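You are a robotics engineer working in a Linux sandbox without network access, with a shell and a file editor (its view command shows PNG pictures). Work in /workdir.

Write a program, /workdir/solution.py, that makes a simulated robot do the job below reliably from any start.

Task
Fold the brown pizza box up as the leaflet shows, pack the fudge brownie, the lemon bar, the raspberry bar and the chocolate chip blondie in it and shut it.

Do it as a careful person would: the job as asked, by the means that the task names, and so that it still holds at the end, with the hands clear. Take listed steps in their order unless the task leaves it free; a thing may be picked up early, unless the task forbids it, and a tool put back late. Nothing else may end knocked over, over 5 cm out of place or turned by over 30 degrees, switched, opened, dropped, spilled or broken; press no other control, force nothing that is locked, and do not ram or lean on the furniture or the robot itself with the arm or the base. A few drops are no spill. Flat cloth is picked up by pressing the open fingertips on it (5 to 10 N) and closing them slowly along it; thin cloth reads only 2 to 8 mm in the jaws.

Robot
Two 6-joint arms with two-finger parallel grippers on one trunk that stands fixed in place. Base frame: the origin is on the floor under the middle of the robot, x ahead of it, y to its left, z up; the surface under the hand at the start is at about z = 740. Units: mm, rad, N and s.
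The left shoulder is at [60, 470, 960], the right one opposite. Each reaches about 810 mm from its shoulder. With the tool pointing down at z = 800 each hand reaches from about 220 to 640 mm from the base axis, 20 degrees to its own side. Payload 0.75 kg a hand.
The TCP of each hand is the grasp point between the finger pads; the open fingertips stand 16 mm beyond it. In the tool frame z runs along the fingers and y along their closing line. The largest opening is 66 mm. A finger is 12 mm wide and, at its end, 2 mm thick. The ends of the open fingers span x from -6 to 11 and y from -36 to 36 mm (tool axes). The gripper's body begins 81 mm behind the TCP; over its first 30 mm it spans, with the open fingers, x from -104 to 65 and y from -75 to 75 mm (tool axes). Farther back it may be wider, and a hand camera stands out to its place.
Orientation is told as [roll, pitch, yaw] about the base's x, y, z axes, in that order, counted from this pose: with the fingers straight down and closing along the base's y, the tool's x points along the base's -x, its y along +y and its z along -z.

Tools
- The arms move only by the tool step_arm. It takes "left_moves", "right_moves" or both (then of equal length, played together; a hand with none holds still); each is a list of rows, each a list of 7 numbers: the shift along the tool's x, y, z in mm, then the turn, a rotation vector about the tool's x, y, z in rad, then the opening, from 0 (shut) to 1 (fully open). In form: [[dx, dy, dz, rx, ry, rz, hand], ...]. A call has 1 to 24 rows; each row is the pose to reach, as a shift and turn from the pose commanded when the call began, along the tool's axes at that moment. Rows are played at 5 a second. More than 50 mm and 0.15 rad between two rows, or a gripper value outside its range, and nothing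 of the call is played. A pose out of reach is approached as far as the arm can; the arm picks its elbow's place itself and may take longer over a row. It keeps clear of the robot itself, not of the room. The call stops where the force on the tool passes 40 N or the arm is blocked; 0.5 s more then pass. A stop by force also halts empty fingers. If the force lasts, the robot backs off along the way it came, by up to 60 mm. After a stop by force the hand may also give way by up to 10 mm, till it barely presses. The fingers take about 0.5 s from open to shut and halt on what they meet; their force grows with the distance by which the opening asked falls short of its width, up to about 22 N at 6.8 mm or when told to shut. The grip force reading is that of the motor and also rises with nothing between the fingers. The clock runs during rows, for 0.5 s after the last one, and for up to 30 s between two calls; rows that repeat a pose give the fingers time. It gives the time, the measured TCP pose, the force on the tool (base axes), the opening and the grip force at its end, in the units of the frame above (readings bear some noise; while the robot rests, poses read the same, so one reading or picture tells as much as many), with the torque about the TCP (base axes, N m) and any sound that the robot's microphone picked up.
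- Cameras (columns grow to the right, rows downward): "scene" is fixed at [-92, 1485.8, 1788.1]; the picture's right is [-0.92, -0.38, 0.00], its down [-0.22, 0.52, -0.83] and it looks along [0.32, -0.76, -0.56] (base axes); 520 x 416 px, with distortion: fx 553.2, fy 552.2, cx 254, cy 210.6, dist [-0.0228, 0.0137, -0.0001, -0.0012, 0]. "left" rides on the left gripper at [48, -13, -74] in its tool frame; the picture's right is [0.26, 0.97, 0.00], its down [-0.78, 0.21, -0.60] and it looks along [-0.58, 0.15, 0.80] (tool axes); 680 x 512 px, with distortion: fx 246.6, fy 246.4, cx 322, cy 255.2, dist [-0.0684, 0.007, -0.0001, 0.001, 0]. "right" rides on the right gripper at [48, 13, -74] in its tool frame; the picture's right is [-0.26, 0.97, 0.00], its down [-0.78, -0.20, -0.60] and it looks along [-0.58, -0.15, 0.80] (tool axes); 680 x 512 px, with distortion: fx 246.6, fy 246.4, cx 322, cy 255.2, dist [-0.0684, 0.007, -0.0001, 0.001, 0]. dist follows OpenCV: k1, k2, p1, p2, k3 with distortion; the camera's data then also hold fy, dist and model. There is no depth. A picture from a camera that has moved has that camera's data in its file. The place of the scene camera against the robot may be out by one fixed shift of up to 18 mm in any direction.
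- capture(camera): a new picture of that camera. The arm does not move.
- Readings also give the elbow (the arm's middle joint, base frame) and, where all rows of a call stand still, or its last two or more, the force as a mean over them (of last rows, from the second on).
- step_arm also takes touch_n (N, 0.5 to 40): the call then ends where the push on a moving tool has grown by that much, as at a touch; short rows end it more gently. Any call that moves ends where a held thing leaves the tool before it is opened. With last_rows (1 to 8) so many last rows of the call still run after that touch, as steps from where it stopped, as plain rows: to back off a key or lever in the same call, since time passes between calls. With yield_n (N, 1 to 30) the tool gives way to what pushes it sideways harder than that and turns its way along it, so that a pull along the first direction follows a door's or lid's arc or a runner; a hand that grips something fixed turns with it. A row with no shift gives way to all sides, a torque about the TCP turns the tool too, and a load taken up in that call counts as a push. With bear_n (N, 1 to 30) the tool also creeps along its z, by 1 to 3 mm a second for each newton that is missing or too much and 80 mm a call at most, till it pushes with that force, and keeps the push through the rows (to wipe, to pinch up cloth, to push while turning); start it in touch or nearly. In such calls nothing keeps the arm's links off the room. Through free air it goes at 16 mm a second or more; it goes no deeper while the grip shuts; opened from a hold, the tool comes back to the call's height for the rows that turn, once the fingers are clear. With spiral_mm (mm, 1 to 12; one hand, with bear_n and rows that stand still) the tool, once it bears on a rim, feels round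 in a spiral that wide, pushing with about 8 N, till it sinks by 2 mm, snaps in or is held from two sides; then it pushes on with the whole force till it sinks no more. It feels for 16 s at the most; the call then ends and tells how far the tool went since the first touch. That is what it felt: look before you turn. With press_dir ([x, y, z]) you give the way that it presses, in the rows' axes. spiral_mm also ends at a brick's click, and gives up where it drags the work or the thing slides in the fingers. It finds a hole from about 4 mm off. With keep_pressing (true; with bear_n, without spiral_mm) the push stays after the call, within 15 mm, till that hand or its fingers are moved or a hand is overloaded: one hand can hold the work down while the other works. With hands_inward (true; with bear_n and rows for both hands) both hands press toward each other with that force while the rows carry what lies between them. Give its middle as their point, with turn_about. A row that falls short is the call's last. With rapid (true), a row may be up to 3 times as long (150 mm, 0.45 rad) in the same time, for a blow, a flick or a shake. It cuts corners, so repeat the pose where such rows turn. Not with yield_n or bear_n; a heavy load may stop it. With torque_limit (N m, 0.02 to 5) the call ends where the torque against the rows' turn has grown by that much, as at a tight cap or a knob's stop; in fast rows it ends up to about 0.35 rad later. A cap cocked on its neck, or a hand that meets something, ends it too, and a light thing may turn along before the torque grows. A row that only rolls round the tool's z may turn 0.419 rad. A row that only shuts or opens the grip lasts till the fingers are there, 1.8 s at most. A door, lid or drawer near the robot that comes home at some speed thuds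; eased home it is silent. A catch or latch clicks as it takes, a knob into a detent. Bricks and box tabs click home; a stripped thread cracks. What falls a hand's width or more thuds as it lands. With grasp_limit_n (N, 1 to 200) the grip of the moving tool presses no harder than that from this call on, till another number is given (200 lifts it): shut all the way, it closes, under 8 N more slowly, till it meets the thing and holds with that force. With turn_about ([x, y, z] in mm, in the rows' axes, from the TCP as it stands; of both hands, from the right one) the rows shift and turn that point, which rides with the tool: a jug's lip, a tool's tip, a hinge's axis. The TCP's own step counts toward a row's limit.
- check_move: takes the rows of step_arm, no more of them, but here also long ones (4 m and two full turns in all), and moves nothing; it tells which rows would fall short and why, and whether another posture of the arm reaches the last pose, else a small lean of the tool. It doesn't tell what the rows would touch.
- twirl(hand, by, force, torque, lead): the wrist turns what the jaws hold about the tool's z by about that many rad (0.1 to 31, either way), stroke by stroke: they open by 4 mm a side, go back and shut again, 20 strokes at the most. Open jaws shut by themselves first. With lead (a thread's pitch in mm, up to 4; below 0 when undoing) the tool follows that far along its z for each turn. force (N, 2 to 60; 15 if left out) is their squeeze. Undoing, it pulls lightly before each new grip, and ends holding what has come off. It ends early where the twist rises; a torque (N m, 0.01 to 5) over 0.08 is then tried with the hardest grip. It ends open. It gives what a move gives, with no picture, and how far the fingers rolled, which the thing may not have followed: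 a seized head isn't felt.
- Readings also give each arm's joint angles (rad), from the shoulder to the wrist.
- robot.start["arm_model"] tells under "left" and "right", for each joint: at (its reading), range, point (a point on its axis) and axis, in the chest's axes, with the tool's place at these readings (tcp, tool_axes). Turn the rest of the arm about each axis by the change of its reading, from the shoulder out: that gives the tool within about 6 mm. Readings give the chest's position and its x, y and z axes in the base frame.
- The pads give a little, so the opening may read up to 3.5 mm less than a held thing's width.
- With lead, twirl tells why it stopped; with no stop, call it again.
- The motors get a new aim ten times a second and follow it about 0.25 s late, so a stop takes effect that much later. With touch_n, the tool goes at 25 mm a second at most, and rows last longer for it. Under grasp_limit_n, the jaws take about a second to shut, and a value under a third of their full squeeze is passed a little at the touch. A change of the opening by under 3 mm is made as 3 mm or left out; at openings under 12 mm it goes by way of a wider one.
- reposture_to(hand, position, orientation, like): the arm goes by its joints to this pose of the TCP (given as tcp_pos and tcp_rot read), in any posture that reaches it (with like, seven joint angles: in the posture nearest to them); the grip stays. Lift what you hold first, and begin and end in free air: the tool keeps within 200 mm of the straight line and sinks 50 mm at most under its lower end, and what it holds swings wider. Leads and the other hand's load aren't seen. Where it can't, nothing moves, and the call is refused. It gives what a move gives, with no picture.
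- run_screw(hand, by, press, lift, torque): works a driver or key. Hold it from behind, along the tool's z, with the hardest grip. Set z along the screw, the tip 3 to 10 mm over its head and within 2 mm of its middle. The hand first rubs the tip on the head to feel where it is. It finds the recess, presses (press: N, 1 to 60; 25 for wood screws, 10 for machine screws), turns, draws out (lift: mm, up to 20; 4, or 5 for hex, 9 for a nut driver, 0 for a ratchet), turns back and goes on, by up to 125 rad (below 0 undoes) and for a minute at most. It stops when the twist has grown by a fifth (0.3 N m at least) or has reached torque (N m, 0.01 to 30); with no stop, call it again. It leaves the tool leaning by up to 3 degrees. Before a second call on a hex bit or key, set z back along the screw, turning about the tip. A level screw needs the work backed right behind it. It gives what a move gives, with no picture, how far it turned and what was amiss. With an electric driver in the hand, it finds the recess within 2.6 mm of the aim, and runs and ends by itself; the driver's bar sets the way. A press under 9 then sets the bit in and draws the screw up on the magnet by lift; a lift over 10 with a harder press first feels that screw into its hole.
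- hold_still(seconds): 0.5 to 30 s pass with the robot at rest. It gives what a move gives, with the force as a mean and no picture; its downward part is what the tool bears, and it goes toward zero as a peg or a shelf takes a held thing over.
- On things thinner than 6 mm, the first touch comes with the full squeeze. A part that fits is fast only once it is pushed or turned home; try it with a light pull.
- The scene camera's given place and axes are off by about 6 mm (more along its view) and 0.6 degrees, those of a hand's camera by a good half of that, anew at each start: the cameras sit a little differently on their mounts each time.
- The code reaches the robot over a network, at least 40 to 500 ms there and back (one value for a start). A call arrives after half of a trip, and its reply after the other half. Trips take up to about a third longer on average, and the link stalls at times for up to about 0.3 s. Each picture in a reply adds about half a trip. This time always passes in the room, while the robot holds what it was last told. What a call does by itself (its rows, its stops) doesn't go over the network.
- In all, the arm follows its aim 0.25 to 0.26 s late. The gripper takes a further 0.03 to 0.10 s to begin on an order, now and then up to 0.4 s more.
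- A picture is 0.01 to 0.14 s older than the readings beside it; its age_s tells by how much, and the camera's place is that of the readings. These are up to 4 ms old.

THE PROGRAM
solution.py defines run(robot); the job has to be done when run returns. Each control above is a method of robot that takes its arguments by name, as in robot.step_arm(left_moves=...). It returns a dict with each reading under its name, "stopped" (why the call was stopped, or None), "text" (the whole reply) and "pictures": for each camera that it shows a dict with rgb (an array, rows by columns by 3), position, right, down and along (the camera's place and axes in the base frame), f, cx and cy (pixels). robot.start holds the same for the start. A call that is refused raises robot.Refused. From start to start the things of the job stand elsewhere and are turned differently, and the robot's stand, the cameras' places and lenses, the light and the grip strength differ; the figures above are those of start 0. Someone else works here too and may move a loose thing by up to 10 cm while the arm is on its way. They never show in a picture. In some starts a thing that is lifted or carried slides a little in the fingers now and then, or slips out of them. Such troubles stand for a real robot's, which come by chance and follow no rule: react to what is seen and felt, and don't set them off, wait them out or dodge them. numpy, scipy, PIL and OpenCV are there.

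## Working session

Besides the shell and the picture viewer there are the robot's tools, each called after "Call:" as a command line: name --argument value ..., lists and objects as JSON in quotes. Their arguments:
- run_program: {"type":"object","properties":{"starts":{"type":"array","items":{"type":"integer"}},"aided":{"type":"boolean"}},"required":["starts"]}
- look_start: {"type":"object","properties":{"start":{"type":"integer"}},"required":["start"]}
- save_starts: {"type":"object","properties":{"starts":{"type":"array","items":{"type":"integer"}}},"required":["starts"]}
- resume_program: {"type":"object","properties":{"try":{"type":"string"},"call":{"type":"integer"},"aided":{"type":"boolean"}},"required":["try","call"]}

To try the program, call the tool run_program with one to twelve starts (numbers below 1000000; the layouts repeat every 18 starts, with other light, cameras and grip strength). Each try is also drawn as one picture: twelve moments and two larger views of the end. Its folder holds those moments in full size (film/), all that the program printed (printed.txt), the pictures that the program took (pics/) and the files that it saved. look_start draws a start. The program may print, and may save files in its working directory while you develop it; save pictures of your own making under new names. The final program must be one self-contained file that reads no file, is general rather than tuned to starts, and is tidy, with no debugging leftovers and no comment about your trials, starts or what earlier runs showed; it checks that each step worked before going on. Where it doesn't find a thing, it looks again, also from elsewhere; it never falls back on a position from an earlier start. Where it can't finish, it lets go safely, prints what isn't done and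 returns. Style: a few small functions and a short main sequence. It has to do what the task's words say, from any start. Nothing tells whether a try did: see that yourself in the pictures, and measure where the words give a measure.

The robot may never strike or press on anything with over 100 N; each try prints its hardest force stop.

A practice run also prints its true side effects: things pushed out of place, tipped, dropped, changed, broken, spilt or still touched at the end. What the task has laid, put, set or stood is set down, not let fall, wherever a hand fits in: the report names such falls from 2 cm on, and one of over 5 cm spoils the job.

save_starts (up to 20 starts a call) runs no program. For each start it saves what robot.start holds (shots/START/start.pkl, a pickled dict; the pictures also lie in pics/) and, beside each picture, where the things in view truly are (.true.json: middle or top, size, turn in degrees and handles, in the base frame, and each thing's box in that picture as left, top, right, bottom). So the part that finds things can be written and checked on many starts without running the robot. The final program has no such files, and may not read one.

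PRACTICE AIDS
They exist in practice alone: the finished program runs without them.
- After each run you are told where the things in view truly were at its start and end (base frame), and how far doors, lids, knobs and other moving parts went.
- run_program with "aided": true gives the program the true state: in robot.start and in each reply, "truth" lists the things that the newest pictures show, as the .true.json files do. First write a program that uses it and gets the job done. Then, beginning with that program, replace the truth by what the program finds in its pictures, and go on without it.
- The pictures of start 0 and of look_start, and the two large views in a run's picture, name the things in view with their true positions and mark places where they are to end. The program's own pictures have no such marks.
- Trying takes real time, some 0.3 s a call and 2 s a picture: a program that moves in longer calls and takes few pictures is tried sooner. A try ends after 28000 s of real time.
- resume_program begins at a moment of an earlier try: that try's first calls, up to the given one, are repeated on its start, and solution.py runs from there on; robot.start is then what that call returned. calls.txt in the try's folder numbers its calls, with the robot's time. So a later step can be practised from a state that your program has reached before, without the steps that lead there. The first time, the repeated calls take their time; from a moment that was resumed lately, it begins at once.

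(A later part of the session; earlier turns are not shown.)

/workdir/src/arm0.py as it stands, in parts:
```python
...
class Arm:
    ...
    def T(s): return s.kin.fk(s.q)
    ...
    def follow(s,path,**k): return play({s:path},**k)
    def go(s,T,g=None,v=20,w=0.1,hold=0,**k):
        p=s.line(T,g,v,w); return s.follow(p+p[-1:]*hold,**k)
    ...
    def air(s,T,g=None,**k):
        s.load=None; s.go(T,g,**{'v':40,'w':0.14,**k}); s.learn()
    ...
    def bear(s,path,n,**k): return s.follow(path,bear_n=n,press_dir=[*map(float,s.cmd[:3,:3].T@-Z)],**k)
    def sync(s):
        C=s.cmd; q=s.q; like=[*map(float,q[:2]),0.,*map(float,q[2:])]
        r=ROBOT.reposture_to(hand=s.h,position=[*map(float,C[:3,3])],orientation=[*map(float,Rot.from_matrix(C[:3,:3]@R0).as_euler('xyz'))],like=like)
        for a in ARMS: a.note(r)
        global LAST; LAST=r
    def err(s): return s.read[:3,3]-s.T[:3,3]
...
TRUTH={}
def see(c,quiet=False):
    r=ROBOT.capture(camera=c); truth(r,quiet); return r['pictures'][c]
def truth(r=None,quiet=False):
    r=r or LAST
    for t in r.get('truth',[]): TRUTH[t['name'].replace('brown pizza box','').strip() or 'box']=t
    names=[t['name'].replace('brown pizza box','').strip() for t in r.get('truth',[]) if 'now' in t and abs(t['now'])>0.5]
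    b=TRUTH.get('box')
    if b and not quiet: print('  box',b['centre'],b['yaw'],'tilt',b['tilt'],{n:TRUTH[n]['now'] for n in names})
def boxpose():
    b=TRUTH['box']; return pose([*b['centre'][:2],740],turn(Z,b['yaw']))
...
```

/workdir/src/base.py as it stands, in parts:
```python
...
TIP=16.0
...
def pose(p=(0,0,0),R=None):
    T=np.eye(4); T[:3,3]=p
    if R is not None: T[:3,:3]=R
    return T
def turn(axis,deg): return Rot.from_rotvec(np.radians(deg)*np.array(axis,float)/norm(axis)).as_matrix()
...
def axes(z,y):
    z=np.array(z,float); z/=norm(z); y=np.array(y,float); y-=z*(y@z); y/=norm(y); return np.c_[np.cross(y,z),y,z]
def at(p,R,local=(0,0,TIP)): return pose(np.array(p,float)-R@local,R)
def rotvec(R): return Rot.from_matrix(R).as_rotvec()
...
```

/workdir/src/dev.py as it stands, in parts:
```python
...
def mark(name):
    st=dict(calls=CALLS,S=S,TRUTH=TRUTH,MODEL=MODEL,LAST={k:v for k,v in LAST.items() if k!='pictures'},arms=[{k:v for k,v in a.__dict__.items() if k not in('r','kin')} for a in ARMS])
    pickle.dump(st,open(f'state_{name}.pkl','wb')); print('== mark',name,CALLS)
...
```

Call:
run_program --starts '[0]' --aided true

```text
start 0: the program crashed; ended at 249 s after 110 calls; force stops 12, the hardest at 56 N; side effects: none; picture: runs/032_start0/film.png
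truly, at the start (base frame, mm): brown pizza box middle [458.0, 199.0, 741.0], turned 17.0 degrees; fudge brownie middle [595.0, -283.0, 754.0], turned 74.0 degrees; brown pizza box inside top [457.0, 201.0, 743.0], turned 17.0 degrees; lemon bar middle [619.0, -213.0, 754.0], turned 72.0 degrees; raspberry bar middle [491.0, -247.0, 754.0], turned 70.0 degrees; chocolate chip blondie middle [515.0, -177.0, 754.0], turned 68.0 degrees; brown pizza box left front ear middle [380.0, 48.0, 741.0], turned to -0.0 degrees (shut 90.0, open 0.0); brown pizza box left side middle [345.0, 165.0, 741.0], turned to 0.0 degrees (shut 90.0, open 0.0); brown pizza box front wall middle [493.0, 81.0, 741.0], turned to -0.0 degrees (shut 90.0, open 0.0); brown pizza box left back ear middle [309.0, 282.0, 741.0], turned to 0.0 degrees (shut 90.0, open 0.0); brown pizza box wall top middle [502.0, 52.0, 741.0], turned to -0.0 degrees (shut 90.0, open 0.0); brown pizza box inner wall middle [510.0, 24.0, 741.0], turned to -0.0 degrees (shut 90.0, open 0.0); air vent middle [360.0, -395.0, 751.0], turned -90.0 degrees; bottle collar middle [450.0, -395.0, 752.0], turned -90.0 degrees; small baking sheet middle [555.0, -230.0, 746.0], turned 71.0 degrees; brown pizza box back wall middle [422.0, 317.0, 741.0], turned to -0.0 degrees (shut 90.0, open 0.0)
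truly, at the end (base frame, mm): brown pizza box middle [417.0, 199.0, 742.0], turned 0.0 degrees; fudge brownie middle [595.0, -283.0, 754.0], turned 74.0 degrees; brown pizza box inside top [417.0, 201.0, 743.0], turned 0.0 degrees; lemon bar middle [619.0, -213.0, 754.0], turned 72.0 degrees; raspberry bar middle [491.0, -247.0, 754.0], turned 70.0 degrees; chocolate chip blondie middle [515.0, -177.0, 754.0], turned 68.0 degrees; brown pizza box left side middle [299.0, 200.0, 742.0], turned to -0.0 degrees (shut 90.0, open 0.0); brown pizza box left back ear middle [299.0, 322.0, 742.0], turned to 0.5 degrees (shut 90.0, open 0.0); brown pizza box left front ear middle [299.0, 77.0, 742.0], turned to 0.3 degrees (shut 90.0, open 0.0); brown pizza box back wall middle [417.0, 323.0, 742.0], turned to -0.0 degrees (shut 90.0, open 0.0); brown pizza box front wall middle [417.0, 76.0, 742.0], turned to 0.0 degrees (shut 90.0, open 0.0); brown pizza box wall top middle [417.0, 46.0, 742.0], turned to -0.0 degrees (shut 90.0, open 0.0); brown pizza box right side middle [513.0, 199.0, 768.0], turned to 79.9 degrees (shut 90.0, open 0.0); brown pizza box inner wall middle [416.0, 17.0, 742.0], turned to 0.0 degrees (shut 90.0, open 0.0); brown pizza box right back ear middle [514.0, 322.0, 767.0], turned to -1.3 degrees (shut 90.0, open 0.0); brown pizza box right front ear middle [513.0, 77.0, 767.0], turned to -1.2 degrees (shut 90.0, open 0.0)
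truly, parts that move: brown pizza box left front ear turns from 90 (shut) to 0 (open) degrees: -0 at the start, -0 to 0.3 on the way, 0.3 at the end; brown pizza box left side turns from 90 (shut) to 0 (open) degrees: 0 at the start, 0 to 0.7 on the way, -0 at the end; brown pizza box front wall turns from 90 (shut) to 0 (open) degrees: -0 at the start, -0 to 0.3 on the way, 0 at the end; brown pizza box left back ear turns from 90 (shut) to 0 (open) degrees: 0 at the start, 0 to 0.5 on the way, 0.5 at the end; brown pizza box wall top turns from 90 (shut) to 0 (open) degrees: -0 at the start, -0 to -0 on the way, -0 at the end; brown pizza box inner wall turns from 90 (shut) to 0 (open) degrees: -0 at the start, -0 to -0 on the way, 0 at the end; brown pizza box back wall turns from 90 (shut) to 0 (open) degrees: -0 at the start, -0.1 to 0.3 on the way, -0 at the end; brown pizza box right back ear turns from 90 (shut) to 0 (open) degrees: 0 at the start, -1.8 to 0 on the way, -1.3 at the end
s(-Z,f*X),(0,f*finger*gap/2,TIP))
  r = _umath_linalg.det(a, signature=signature)
Traceback (most recent call last):
  File "solution.py", line 154, in run
    main()
    ~~~~^^
  File "solution.py", line 219, in main
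    side('left side',[-91.4,0,0],-X,to=(410,220,3)); mark('l1')
    ~~~~^^^^^^^^^^^^^^^^^^^^^^^^^^^^^^^^^^^^^^^^^^^
  File "solution.py", line 211, in side
    clamp(L,B,hinge,out,W,th)
    ~~~~~^^^^^^^^^^^^^^^^^^^^
  File "solution.py", line 193, in clamp
    A.air(O(c,75,0,0),g=0.8,grasp_limit_n=200); A.air(O(c,r+1.35,0,0),v=15)
    ~~~~~^^^^^^^^^^^^^^^^^^^^^^^^^^^^^^^^^^^^^
  File "solution.py", line 92, in air
    s.load=None; s.go(T,g,**{'v':40,'w':0.14,**k}); s.learn()
                 ~~~~^^^^^^^^^^^^^^^^^^^^^^^^^^^^^
  File "solution.py", line 89, in go
    p=s.line(T,g,v,w); return s.follow(p+p[-1:]*hold,**k)
                              ~~~~~~~~^^^^^^^^^^^^^^^^^^^
  File "solution.py", line 87, in follow
    def follow(s,path,**k): return play({s:path},**k)
                                   ~~~~^^^^^^^^^^^^^^
  File "solution.py", line 103, in play
    A={a:a.aims(p) for a,p in paths.items()}; n=max(map(len,A.values()))
         ~~~~~~^^^
  File "solution.py", line 78, in aims
    q,e=s.kin.ik(T,s.q)
        ~~~~~~~~^^^^^^^
  File "solution.py", line 45, in ik
    e = W * np.r_[T[:3, 3] - C[:3, 3], Rot.from_matrix(T[:3, :3] @ C[:3, :3].T).as_rotvec()]
                                       ~~~~~~~~~~~~~~~^^^^^^^^^^^^^^^^^^^^^^^^^
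  File "scipy/spatial/transform/_rotation.pyx", line 1159, in scipy.spatial.transform._rotation.Rotation.from_matrix
numpy.linalg.LinAlgError: SVD did not converge
```

```bash
cd /workdir && head -24 $(ls -d runs/* | tail -1)/printed.txt
```

```text
  box [458.0, 199.0, 741.0] 17.0 tilt 0 {}
sync    e [-0.1 -0.3 -1.9] [-0.1  0.1  0. ] F [ 1 -2  2] M [12  4  2] gap 66.0 box [458 199 741] 17.0 0 
>> right side 0.0
   ! ['stopped in row 4 (left hand): the force on the tool passed its limit at 43 N (the readings are from after the stop); the commanded pose is now the measured one']
land-3.0 e [ 0. -0. -0.] [-0.  0.  0.] F [-4  2  4] M [  3 -17   4] gap 65.2 box [458 199 742] 17.0 0 
shut    e [-2.3  1.8  0.7] [ 0.1 -0.6  0.3] F [ 8 -2  5] M [-8 31  7] gap 58.6 box [456 200 741] 17.0 0 
tilt    e [ -5.5  -4.  -15.3] [-1.7  0.7 -0.5] F [-8  5 26] M [27  3  3] gap 6.8 box [459 194 741] 17.0 0 rs=8
back    e [ 4.1 -4.8  1. ] [-0.2 -1.6 -0.7] F [-10   1  16] M [-17  56 -13] gap 66.0 box [454 192 741] 17.0 0 rs=8
shut    e [ 2.9 -4.9  0.6] [-0.5 -1.3 -0.3] F [ 6 -4 13] M [-3 47 -6] gap 57.8 box [455 193 741] 17.0 0 rs=8
   ! ['stopped in row 10 (left hand): the force on the tool passed its limit at 45 N (the readings are from after the stop); the commanded pose is now the measured one']
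tilt    e [ 0.  0. -0.] [0. 0. 0.] F [2 0 6] M [10 15  3] gap 52.0 box [449 193 741] 18.0 0 rs=48
back    e [ 0.7 -4.3  0.3] [-0.7 -0.5 -0.4] F [-10   3  16] M [ -6  57 -21] gap 66.0 box [444 190 741] 18.0 0 rs=22
shut    e [-2.  -5.3  0.4] [-1.  -0.1  0.2] F [-1 -1 12] M [ 3 34  1] gap 49.9 box [446 190 741] 18.0 0 rs=22
   ! ['stopped in row 10 (left hand): the force on the tool passed its limit at 54 N (the readings are from after the stop); the commanded pose is now the measured one']
tilt    e [0. 0. 0.] [ 0. -0.  0.] F [ 2 -2  5] M [ 7 17  3] gap 44.3 box [438 191 741] 18.0 0 rs=62
back    e [ 1.5 -3.7  0.7] [-1.  -0.3  0.4] F [-10   2  13] M [ 25 -37  12] gap 64.7 box [436 189 742] 18.0 0 rs=30
shut    e [-1.3 -3.8  0.3] [-1.3  0.1  0.5] F [-1 -3 10] M [-5 21  1] gap 47.5 box [439 190 741] 18.0 0 rs=30
   ! ['stopped in row 10 (left hand): the force on the tool passed its limit at 48 N (the readings are from after the stop); the commanded pose is now the measured one']
tilt    e [-0.  0. -0.] [0. 0. 0.] F [-1 -1  6] M [ 6 21  2] gap 37.0 box [432 190 741] 17.0 0 rs=74
back    e [-0.7 -1.5  0.5] [-0.2 -0.1  0.2] F [-8  2  6] M [  2 -22   3] gap 65.2 box [428 190 742] 17.0 0 rs=36
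sync    e [ 2.  -0.5  0.6] [-0.1 -0.5  0.1] F [ 0  1 -3] M [ -3 -11   1] gap 59.6 box [430 191 742] 17.0 0 rs=35
free    e [ 0. -0. -0.] [-0.  0.  0.] F [-1  0 -2] M [ -6 -12   2] gap 59.6 box [430 191 742] 17.0 0 rs=35
>> right side 35.2
   ! ['stopped in row 3 (left hand): the force on the tool passed its limit at 46 N (the readings are from after the stop); the commanded pose is now the measured one']
```

```bash
cd /workdir && ls src && wc -l src/* && cat mk.py
```

```text
arm0.py
base.py
dev.py
e1.py
e2.py
e3.py
kin.py
ops.py
x0.py
   80 src/arm0.py
   22 src/base.py
   24 src/dev.py
   19 src/e1.py
    4 src/e2.py
    8 src/e3.py
   28 src/kin.py
   61 src/ops.py
   26 src/x0.py
  272 total
import sys,base64,pickle,glob
exp=sys.argv[1]; res='RESUME=None\n'
if len(sys.argv)>2:
    d=glob.glob(f'runs/{int(sys.argv[2]):03d}_*')[0] if sys.argv[2].isdigit() else sys.argv[2]
    b=open(glob.glob(f'{d}/**/state_{sys.argv[3]}.pkl',recursive=True)[0],'rb').read()
    res=f'RESUME={base64.b64encode(b)!r}\n'; print('try',d,'call',pickle.loads(b)['calls'])
open('solution.py','w').write(''.join(open(f'src/{f}.py').read() for f in ['base','kin','arm0','dev','ops',exp])+res)
```

```bash
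cd /workdir && cat src/base.py src/kin.py src/arm0.py
```

```text
import numpy as np, pickle, cv2
from scipy.spatial.transform import Rotation as Rot
from numpy.linalg import inv, norm
np.set_printoptions(precision=1,suppress=True,linewidth=220)
R0=np.diag([-1.,1,-1])
TIP=16.0
def rot_of(rpy): return Rot.from_euler('xyz',rpy).as_matrix()@R0
def pose(p=(0,0,0),R=None):
    T=np.eye(4); T[:3,3]=p
    if R is not None: T[:3,:3]=R
    return T
def turn(axis,deg): return Rot.from_rotvec(np.radians(deg)*np.array(axis,float)/norm(axis)).as_matrix()
def about(point,axis,deg):
    R=turn(axis,deg); return pose(np.array(point)-R@point,R)
def axes(z,y):
    z=np.array(z,float); z/=norm(z); y=np.array(y,float); y-=z*(y@z); y/=norm(y); return np.c_[np.cross(y,z),y,z]
def at(p,R,local=(0,0,TIP)): return pose(np.array(p,float)-R@local,R)
def rotvec(R): return Rot.from_matrix(R).as_rotvec()
def between(A,B,t):
    return pose(A[:3,3]+(B[:3,3]-A[:3,3])*t,A[:3,:3]@Rot.from_rotvec(rotvec(A[:3,:3].T@B[:3,:3])*t).as_matrix())
def xf(T,P): return np.asarray(P,float)@T[:3,:3].T+T[:3,3]
X,Y,Z=np.eye(3)
JOINTS = [0, 1, 3, 4, 5, 6]
class Kin:
    def __init__(s, m, chest):
        s.axis = np.array(m['axis'])[JOINTS]; s.axis /= np.linalg.norm(s.axis, axis=1)[:, None]
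        s.point = np.array(m['point'])[JOINTS] + chest
        s.at = np.array(m['at'])[JOINTS]; s.range = np.array(m['range'])[JOINTS]
        u, _, vt = np.linalg.svd(np.array(m['tool_axes']).T)
        s.home = pose(np.array(m['tcp']) + chest, u @ vt)
    def fk(s, q, jac=False):
        Rs = Rot.from_rotvec(s.axis * (q - s.at)[:, None]).as_matrix()
        R = np.eye(3); t = np.zeros(3); A = []; P = []
        for a, p, Ri in zip(s.axis, s.point, Rs):
            A.append(R @ a); P.append(R @ p + t)
            t = t + R @ (p - Ri @ p); R = R @ Ri
        T = pose(t, R) @ s.home
        if not jac: return T
        A = np.array(A); P = np.array(P)
        return T, np.vstack([np.cross(A, T[:3, 3] - P).T, A.T])
    def ik(s, T, q):
        q = np.array(q, float); W = np.array([1, 1, 1, 200, 200, 200.])
        for _ in range(40):
            C, J = s.fk(q, True)
            e = W * np.r_[T[:3, 3] - C[:3, 3], Rot.from_matrix(T[:3, :3] @ C[:3, :3].T).as_rotvec()]
            if np.linalg.norm(e) < 0.02: break
            J = J * W[:, None]
            dq = np.linalg.solve(J.T @ J + 4 * np.eye(6), J.T @ e)
            q = np.clip(q + dq * min(1, 0.4 / np.abs(dq).max()), *s.range.T)
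        return q, np.linalg.norm(e)
LOG=[]
class Arm:
    def __init__(s,robot,h,state=None):
        s.r=robot; s.h=h; st=robot.start
        s.kin=Kin(MODEL[h],np.array([0,0,960.]))
        s.note(st); s.q=s.qr.copy(); s.lean=np.zeros(6); s.load=None; s.bias=np.zeros(6); s.g=st[h+'_finger_gap']/66
        s.cmd=pose(s.read[:3,3]+[0,0,3.5],R0)
        if state: s.q,s.lean,s.g,s.cmd=state
    def note(s,r):
        s.read=pose(r[s.h+'_tcp_pos'],rot_of(r[s.h+'_tcp_rot'])); s.qr=s.kin.ik(s.read,np.array(r[s.h+'_joint angles'])[JOINTS])[0]
        s.F=np.array(r[s.h+'_contact_force']); s.M=np.array(r[s.h+'_moment']); s.gap=r[s.h+'_finger_gap']
    @property
    def T(s): return s.kin.fk(s.q)
    def aim(s,q,lean):
        T,J=s.kin.fk(q,True); dq=0
        if s.load is not None:
            F=np.array(s.load[0],float); dq=J.T@np.r_[F,np.cross(T[:3,:3]@s.load[1],F)]/1000/np.array([200,250,150,40,40,40.])
        u=np.hypot(*(T[:2,3]-s.kin.point[1][:2]))/500-1
        band=np.array([1.8,20.5+15*u,7.2,3,3.5,2.2])/1000
        return s.kin.fk(q+dq+s.bias+lean*band+np.array([0,-0.0155-0.02*u,0,0,0,0]))
    def line(s,T,g=None,v=20,w=0.1,A=None):
        A=s.T if A is None else A
        n=int(max(1,np.ceil(norm(T[:3,3]-A[:3,3])/v),np.ceil(norm(rotvec(A[:3,:3].T@T[:3,:3]))/w)))
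        return [(between(A,T,i/n),s.g if g is None else g) for i in range(1,n+1)]
    def aims(s,path):
        out=[]; last=s.cmd
        for T,g in path:
            q,e=s.kin.ik(T,s.q)
            if e>0.5: raise RuntimeError(f'{s.h} unreachable {T[:3,3]} {e} {q}')
            s.lean=np.clip(s.lean+(q-s.q)/0.002,-1,1); s.q=q; C=s.aim(q,s.lean)
            n=int(max(1,np.ceil(norm(C[:3,3]-last[:3,3])/48),np.ceil(norm(rotvec(last[:3,:3].T@C[:3,:3]))/0.145)))
            out+=[(between(last,C,i/n),g) for i in range(1,n+1)]; last=C; s.g=g
        return out
    def rows(s,aims):
        D=[inv(s.cmd)@C for C,_ in aims]; s.cmd=aims[-1][0]
        return [[*map(float,d[:3,3]),*map(float,rotvec(d[:3,:3])),float(g)] for d,(_,g) in zip(D,aims)]
    def follow(s,path,**k): return play({s:path},**k)
    def go(s,T,g=None,v=20,w=0.1,hold=0,**k):
        p=s.line(T,g,v,w); return s.follow(p+p[-1:]*hold,**k)
    def learn(s): s.bias=s.bias+s.q-s.qr; s.q=s.qr.copy()
    def air(s,T,g=None,**k):
        s.load=None; s.go(T,g,**{'v':40,'w':0.14,**k}); s.learn()
    def touch(s,T,depth=5):
        s.go(pose([0,0,-depth])@T,v=4); dz=s.read[2,3]-T[2,3]; s.q=s.qr.copy(); return dz
    def bear(s,path,n,**k): return s.follow(path,bear_n=n,press_dir=[*map(float,s.cmd[:3,:3].T@-Z)],**k)
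    def sync(s):
        C=s.cmd; q=s.q; like=[*map(float,q[:2]),0.,*map(float,q[2:])]
        r=ROBOT.reposture_to(hand=s.h,position=[*map(float,C[:3,3])],orientation=[*map(float,Rot.from_matrix(C[:3,:3]@R0).as_euler('xyz'))],like=like)
        for a in ARMS: a.note(r)
        global LAST; LAST=r
    def err(s): return s.read[:3,3]-s.T[:3,3]
def play(paths,**k):
    A={a:a.aims(p) for a,p in paths.items()}; n=max(map(len,A.values()))
    A={a:v+v[-1:]*(n-len(v)) for a,v in A.items()}
    for i in range(0,n,24):
        r=ROBOT.step_arm(**{a.h+'_moves':a.rows(v[i:i+24]) for a,v in A.items()},**k)
        for a in ARMS: a.note(r)
        extra=[l for l in r['text'].split('\n') if not l.startswith(('left_','right_','time_s','chest','left joints','right joints','stops so far','hardest press'))]
        if extra: print('   !',extra)
        for a in A:
            if a.h+' hand out of reach' in r['text']: a.cmd=a.aim(a.qr,a.lean); a.q=a.qr.copy()
        if r['stopped']:
            for a in A: a.q=a.qr.copy(); a.lean=np.zeros(6); a.cmd=a.read.copy()
            break
    global LAST; LAST=r
    return r
TRUTH={}
def see(c,quiet=False):
    r=ROBOT.capture(camera=c); truth(r,quiet); return r['pictures'][c]
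def truth(r=None,quiet=False):
    r=r or LAST
    for t in r.get('truth',[]): TRUTH[t['name'].replace('brown pizza box','').strip() or 'box']=t
    names=[t['name'].replace('brown pizza box','').strip() for t in r.get('truth',[]) if 'now' in t and abs(t['now'])>0.5]
    b=TRUTH.get('box')
    if b and not quiet: print('  box',b['centre'],b['yaw'],'tilt',b['tilt'],{n:TRUTH[n]['now'] for n in names})
def boxpose():
    b=TRUTH['box']; return pose([*b['centre'][:2],740],turn(Z,b['yaw']))
def setup(robot):
    global ROBOT,ARMS,MODEL,LAST
    ROBOT=robot; LAST=robot.start; MODEL=robot.start['arm_model']; ARMS=[Arm(robot,'left'),Arm(robot,'right')]; truth(); return ARMS
```

```bash
cd /workdir && cat src/dev.py src/ops.py src/e2.py; cat tools.py last.py
```

```text
import base64
CALLS=0; S={}
class Counted:
    def __init__(s,r): s._r=r; s.start=r.start; s.Refused=r.Refused
    def __getattr__(s,n):
        f=getattr(s._r,n)
        def g(**k):
            global CALLS
            r=f(**k); CALLS+=1; return r
        return g
def mark(name):
    st=dict(calls=CALLS,S=S,TRUTH=TRUTH,MODEL=MODEL,LAST={k:v for k,v in LAST.items() if k!='pictures'},arms=[{k:v for k,v in a.__dict__.items() if k not in('r','kin')} for a in ARMS])
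    pickle.dump(st,open(f'state_{name}.pkl','wb')); print('== mark',name,CALLS)
def run(robot):
    global ROBOT,ARMS,MODEL,LAST,CALLS,L,R
    robot=Counted(robot)
    if RESUME:
        st=pickle.loads(base64.b64decode(RESUME)); CALLS=st['calls']; S.update(st['S']); TRUTH.update(st['TRUTH']); MODEL=st['MODEL']; LAST=st['LAST']; ROBOT=robot
        ARMS=[]
        for d in st['arms']:
            a=Arm.__new__(Arm); a.__dict__.update(d); a.r=robot; a.kin=Kin(MODEL[a.h],np.array([0,0,960.])); ARMS.append(a)
    else: setup(robot)
    L,R=ARMS
    main()
def st(tag='',a=None):
    a=a or L; truth(quiet=True); b=TRUTH['box']
    print(f'{tag:7s} e',a.err(),np.degrees(rotvec(a.read[:3,:3]@a.T[:3,:3].T)),'F',a.F.round().astype(int),'M',(a.M*100).round().astype(int),'gap',a.gap,'box',np.array(b['centre']).astype(int),b['yaw'],b['tilt'],' '.join(f"{''.join(w[0] for w in n.split())}={t['now']:.0f}" for n,t in TRUTH.items() if 'now' in t and abs(t['now'])>1.5))
def toward(A,p):
    d=A.kin.point[1]-p; d[2]=0; return d/norm(d)
def frame(A,B,hinge,out):
    """x out of the box, z up, origin on the table under the hinge; f = side of the outer finger"""
    out=np.array(out,float); H=B@pose(hinge,np.c_[out,np.cross(Z,out),Z])
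    f=1 if (H[:3,:3]@axes(-Z,X)[:,0])@toward(A,H[:3,3])>0 else -1
    def O(x,z,a,gap=66,finger=1): return H@at([x,0,z],turn(-Y,a)@axes(-Z,f*X),(0,f*finger*gap/2,TIP))
    return O,f
def now(n): return TRUTH[n]['now'] if n in TRUTH else 0
def look(A=None): see((A or L).h,True)
def place(B,x,y,yaw): return pose([x,y,B[2,3]],turn(Z,yaw))
def rise(A,h=70):
    A.load=None; A.go(pose([0,0,h])@A.T,v=25); A.sync(); st('sync',A); A.air(pose([0,0,5])@A.T)
def pinch(A,B,hinge,out,W,N=18,G=7,tilt=45,cycles=4,drag=6):
    O,f=frame(A,B,hinge,out); o=B[:3,:3]@out; ax=np.cross(o,Z); b=min(66-W-5,12); a0=-3
    A.air(O(-b,70,a0,66,-1),g=1,grasp_limit_n=G); A.air(O(-b,20,a0,66,-1)); A.air(O(-b,9,a0,66,-1),v=5)
    A.load=(-N*Z,(0,0,TIP))
    for i in range(5):
        A.bear([(O(-b,2.7,a0,66,-1),1)]*(4 if i==0 else 2),N); share=-(A.M@ax)/(0.033*N); st(f'land{a0:.1f}',A)
        if abs(share)<0.5: break
        a0-=np.clip(share,-1,1)
    x=-b
    for c in range(cycles):
        A.load=(-N*Z,(0,0,TIP))
        A.bear([(O(x,2.7,a0,62,-1),0.15)]*6,N); st('shut',A); d0=A.gap
        if d0<25: break
        A.load=(-N*Z-0.4*N*o,(0,-30*f,TIP)); d=d0-6-2*c
        A.bear([(O(x-drag*t,2.7,a0+(tilt-a0)*t,d0+(d-d0)*t,-1),0.15) for t in np.linspace(0,1,11)[1:]**1.4],N); st('tilt',A); x-=drag; d=A.gap
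        A.load=(-10*Z,(0,-30*f,TIP))
        A.bear([(O(x,2.7,tilt+(a0-tilt)*t,d+(66-d)*min(1,2*t),-1),(d+(66-d)*min(1,2*t))/66) for t in np.linspace(0,1,9)[1:]],10); st('back',A)
    A.load=(-10*Z,(0,-10*f,TIP)); d=A.gap
    A.bear([(O(x,2.7,a0,g,-1),g/66) for g in np.linspace(d,60,5)[1:]],10)
    rise(A); st('free',A)
def clamp(A,B,hinge,out,W,th,r=22):
    O,f=frame(A,B,hinge,out); c=0.5*(W*np.cos(np.radians(th))+r/np.tan(np.radians(th)))
    A.air(O(c,75,0,0),g=0.8,grasp_limit_n=200); A.air(O(c,r+1.35,0,0),v=15)
    A.follow([(O(c*t,r+1.35,0,0),0.5*t) for t in np.linspace(1,0,7)]+[(O(0,r+1.35,0,0),0)]*2); st('clamp',A)
def slide(A,B,B2):
    D=B2@inv(B); T=A.T; A.go(D@T,v=15,w=0.05); st('slide',A); return B2
def bend(A,B,hinge,out,top=137,dwell=2,r=22,back=88):
    O,f=frame(A,B,hinge,out)
    W=lambda th,r: O(r*np.cos(np.radians(th)),1.35+r*np.sin(np.radians(th)),th-90,0)
    A.follow([(W(u,r),0) for u in np.linspace(90,top,10)[1:]]); st('top',A)
    for i in range(dwell): ROBOT.hold_still(seconds=30)
    A.follow([(W(u,r),0) for u in np.linspace(top,back,10)]); st('up',A)
def let_go(A):
    A.go(A.T,g=0.35,hold=1); A.air(A.T@pose([0,0,-60])); st('free',A)
def side(name,hinge,out,W=53,to=None,to2=None,top=137,dwell=2):
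    for i in range(3):
        O,f=frame(L,boxpose(),hinge,out); L.air(O(10,90,0,0),g=1)
        look(); th=now(name); B=boxpose(); print('>>',name,th)
        if th>40: break
        pinch(L,B,hinge,out,W)
    clamp(L,B,hinge,out,W,th)
    if to: B=slide(L,B,place(B,*to))
    bend(L,B,hinge,out,top,dwell)
    if to2: B=slide(L,B,place(B,*to2))
    let_go(L); look()
def main():
    R.air(at([330,-300,1000],axes(-Z,Y))); L.sync(); st('sync')
    side('right side',[91.4,60,0],X,to2=(410,220,3)); mark('r1')
    side('left side',[-91.4,0,0],-X,to=(410,220,3)); mark('l1')
import numpy as np, json, cv2
from PIL import Image
from scipy.spatial.transform import Rotation as Rot
def load(p):
    d=json.load(open(p+'.json')); d={k:(np.array(v) if isinstance(v,list) else v) for k,v in d.items()}
    d['rgb']=np.array(Image.open(p+'.png').convert('RGB')); return d
def camT(pic):
    T=np.eye(4); R=np.c_[pic['right'],pic['down'],pic['along']]; u,_,vt=np.linalg.svd(R); T[:3,:3]=u@vt; T[:3,3]=pic['position']; return T
def proj(pic,T,P):
    Q=(np.asarray(P,float)-T[:3,3])@T[:3,:3]
    x=Q[...,0]/Q[...,2]; y=Q[...,1]/Q[...,2]; k1,k2,p1,p2,k3=pic['dist']; r2=x*x+y*y
    s=1+k1*r2+k2*r2*r2
    return np.stack([pic['f']*(x*s+2*p1*x*y+p2*(r2+2*x*x))+pic['cx'],pic['fy']*(y*s+p1*(r2+2*y*y)+2*p2*x*y)+pic['cy']],-1)
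def boxT(x,y,yaw,z=740):
    T=np.eye(4); T[:3,:3]=Rot.from_euler('z',yaw,degrees=True).as_matrix(); T[:3,3]=[x,y,z]; return T
def rect(pic,T,xr=(-170,170),yr=(-240,410),z=3,s=2):
    X,Y=np.meshgrid(np.arange(xr[0]*s,xr[1]*s)/s,np.arange(yr[0]*s,yr[1]*s)/s,indexing='ij')
    uv=proj(pic,T,np.stack([X,Y,np.full_like(X,z)],-1)).astype(np.float32)
    return cv2.remap(pic['rgb'],uv[...,0],uv[...,1],cv2.INTER_CUBIC)
def sheet(files,out='v/a.png',cols=2,scale=1.0):
    ims=[Image.open(f).convert('RGB') if isinstance(f,str) else Image.fromarray(f) for f in files]
    w=int(max(i.size[0] for i in ims)*scale); h=int(max(i.size[1] for i in ims)*scale)
    W=Image.new('RGB',(w*cols,h*((len(ims)+cols-1)//cols)))
    for j,i in enumerate(ims): W.paste(i.resize((int(i.size[0]*scale),int(i.size[1]*scale)),Image.LANCZOS),(w*(j%cols),h*(j//cols)))
    W.save(out)
import sys,glob,os
from tools import *
d=sorted(glob.glob('runs/*'),key=os.path.getmtime)[-1]
a=sys.argv[1:]
if a and a[0].startswith('runs/'): d=a.pop(0)
print(d)
if not a or a[0]!='q': print(open(d+'/printed.txt').read()[-9000:])
else: a.pop(0)
f=[x for x in sorted(glob.glob(d+'/pics/*.png')) if not os.path.basename(x).startswith('000')]
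if a: f=eval('f['+a[0]+']')
print([os.path.basename(x)[:-4] for x in f])
if f: sheet(f,'v/a.png',2 if len(f)<=4 else 3 if len(f)<=9 else 4,1.0 if len(f)<=2 else 0.9 if len(f)<=4 else 0.66 if len(f)<=9 else 0.5)
```

View /workdir/start0/pics/000_scene.png

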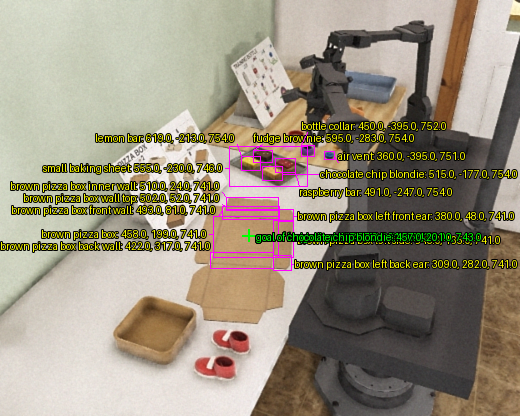

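```bash
cd /workdir
cat > src/ops.py <<'E'
def st(tag='',a=None):
    a=a or L; truth(quiet=True); b=TRUTH['box']
    print(f'{tag:7s} e',a.err(),np.degrees(rotvec(a.read[:3,:3]@a.T[:3,:3].T)),'F',a.F.round().astype(int),'M',(a.M*100).round().astype(int),'gap',a.gap,'box',np.array(b['centre']).astype(int),b['yaw'],b['tilt'],' '.join(f"{''.join(w[0] for w in n.split())}={t['now']:.0f}" for n,t in TRUTH.items() if 'now' in t and abs(t['now'])>1.5))
def toward(A,p):
    d=A.kin.point[1]-p; d[2]=0; return d/norm(d)
def frame(A,B,hinge,out,f=None):
    """x out of the box, z up, origin on the table under the hinge; f = side of the outer finger"""
    out=np.array(out,float); H=B@pose(hinge,np.c_[out,np.cross(Z,out),Z])
    f=f or (1 if (H[:3,:3]@axes(-Z,X)[:,0])@toward(A,H[:3,3])>0 else -1)
    def O(x,z,a,gap=66,finger=1): return H@at([x,0,z],turn(-Y,a)@axes(-Z,f*X),(0,f*finger*gap/2,TIP))
    return O,f
def now(n): return TRUTH[n]['now'] if n in TRUTH else 0
def look(A=None): see((A or L).h,True)
def place(B,x,y,yaw): return pose([x,y,B[2,3]],turn(Z,yaw))
def sin(d): return np.sin(np.radians(d))
def cos(d): return np.cos(np.radians(d))
def tan(d): return np.tan(np.radians(d))
def rise(A,h=70,g=None):
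    A.load=None; A.go(pose([0,0,h])@A.T,g,v=12); A.sync(); A.air(pose([0,0,5])@A.T)
def pinch(A,B,hinge,out,W,N=16,G=7,tilt=45,drag=6,f=None):
    O,f=frame(A,B,hinge,out,f); o=B[:3,:3]@out; ax=np.cross(o,Z); b=min(66-W-5,12); a0=-3; g=min(66,W+b+5)
    A.air(O(-b,70,a0,g,-1),g=g/66,grasp_limit_n=G); A.air(O(-b,20,a0,g,-1)); A.air(O(-b,9,a0,g,-1),v=5)
    A.go(O(-b,-2,a0,g,-1),v=4); st('down',A)
    for i in range(5):
        A.bear([(O(-b,-2,a0,g,-1),g/66)]*(7 if i==0 else 3),N); share=-(A.M@ax)/(0.033*N); st(f'land{a0:.1f}',A)
        if abs(share)<0.5: break
        a0-=np.clip(share,-1,1)
    A.bear([(O(-b,-2,a0,g-4,-1),0.15)]*7,N); st('shut',A); d0=A.gap; d=d0-6
    A.bear([(O(-b-drag*min(1,3*t),-2,a0+(tilt-a0)*t,d0+(d-d0)*t,-1),0.15) for t in np.linspace(0,1,21)[1:]**1.2]+[(O(-b-drag,-2,tilt,d,-1),0.15)]*4,N); st('tilt',A)
    rise(A,70,min(1,(A.gap+12)/66)); st('free',A)
def clamp(A,B,hinge,out,W,th,f=None,beta=None):
    O,f=frame(A,B,hinge,out,f)
    if beta is None: beta=np.clip(42-th,0,25)
    m=90-beta-th; E=np.array([W*cos(th),1.35+W*sin(th)]); u=np.array([sin(beta),cos(beta)]); n=np.array([cos(beta),-sin(beta)])
    s=min((E[1]-2.5)/cos(beta),26*cos(m)+4); gap=min(66,s*tan(m)+2.7/cos(m)+14); P=E-s*u+7*n
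    A.air(O(*(P+70*u),-beta,gap),g=gap/66,grasp_limit_n=200); A.air(O(*(P+(s+8)*u),-beta,gap),v=20); A.air(O(*(P+3*u),-beta,gap),v=8); A.go(O(*P,-beta,gap)); st('under',A)
    A.go(A.T,g=0); st('shut',A)
    r=W-s-2; A.go(O(r*u[0],1.35+r*u[1],-beta,0),v=4,hold=2); st('clamp',A); print('   s',s,'m',m,'gap',gap)
    return r,90-beta
def slide(A,B,B2):
    D=B2@inv(B); T=A.T; A.go(D@T,v=15,w=0.05); st('slide',A); return B2
def swing(A,B,hinge,out,r,a,b,f=None):
    O,f=frame(A,B,hinge,out,f)
    A.follow([(O(r*cos(u),1.35+r*sin(u),u-90,0),0) for u in np.linspace(a,b,int(abs(b-a)/5)+2)[1:]]); st(f'sw{b}',A)
def dwell(n):
    for i in range(n): ROBOT.hold_still(seconds=30)
def let_go(A,g=0.35):
    A.go(A.T,g=g,hold=1); A.air(A.T@pose([0,0,-60])); st('free',A)
def fold(name,hinge,out,W=53,to=None,to2=None,top=137,wait=2):
    for i in range(3):
        O,f=frame(L,boxpose(),hinge,out); L.air(O(10,90,0,0),g=1)
        look(); th=now(name); B=boxpose(); print('>>',name,th)
        if th>10: break
        pinch(L,B,hinge,out,W)
    r,u=clamp(L,B,hinge,out,W,th)
    swing(L,B,hinge,out,r,u,90)
    if to: B=slide(L,B,place(B,*to))
    swing(L,B,hinge,out,r,90,top); dwell(wait); swing(L,B,hinge,out,r,top,85)
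    if to2: B=slide(L,B,place(B,*to2))
    let_go(L); look()
E
cat > src/e2.py <<'E'
def main():
    R.air(at([330,-300,1000],axes(-Z,Y))); L.sync(); st('sync')
    fold('right side',[91.4,60,0],X,to2=(410,220,3)); mark('r1')
    fold('left side',[-91.4,0,0],-X,to=(410,220,3)); mark('l1')
E
python mk.py e2
```

```text
(no output)
```

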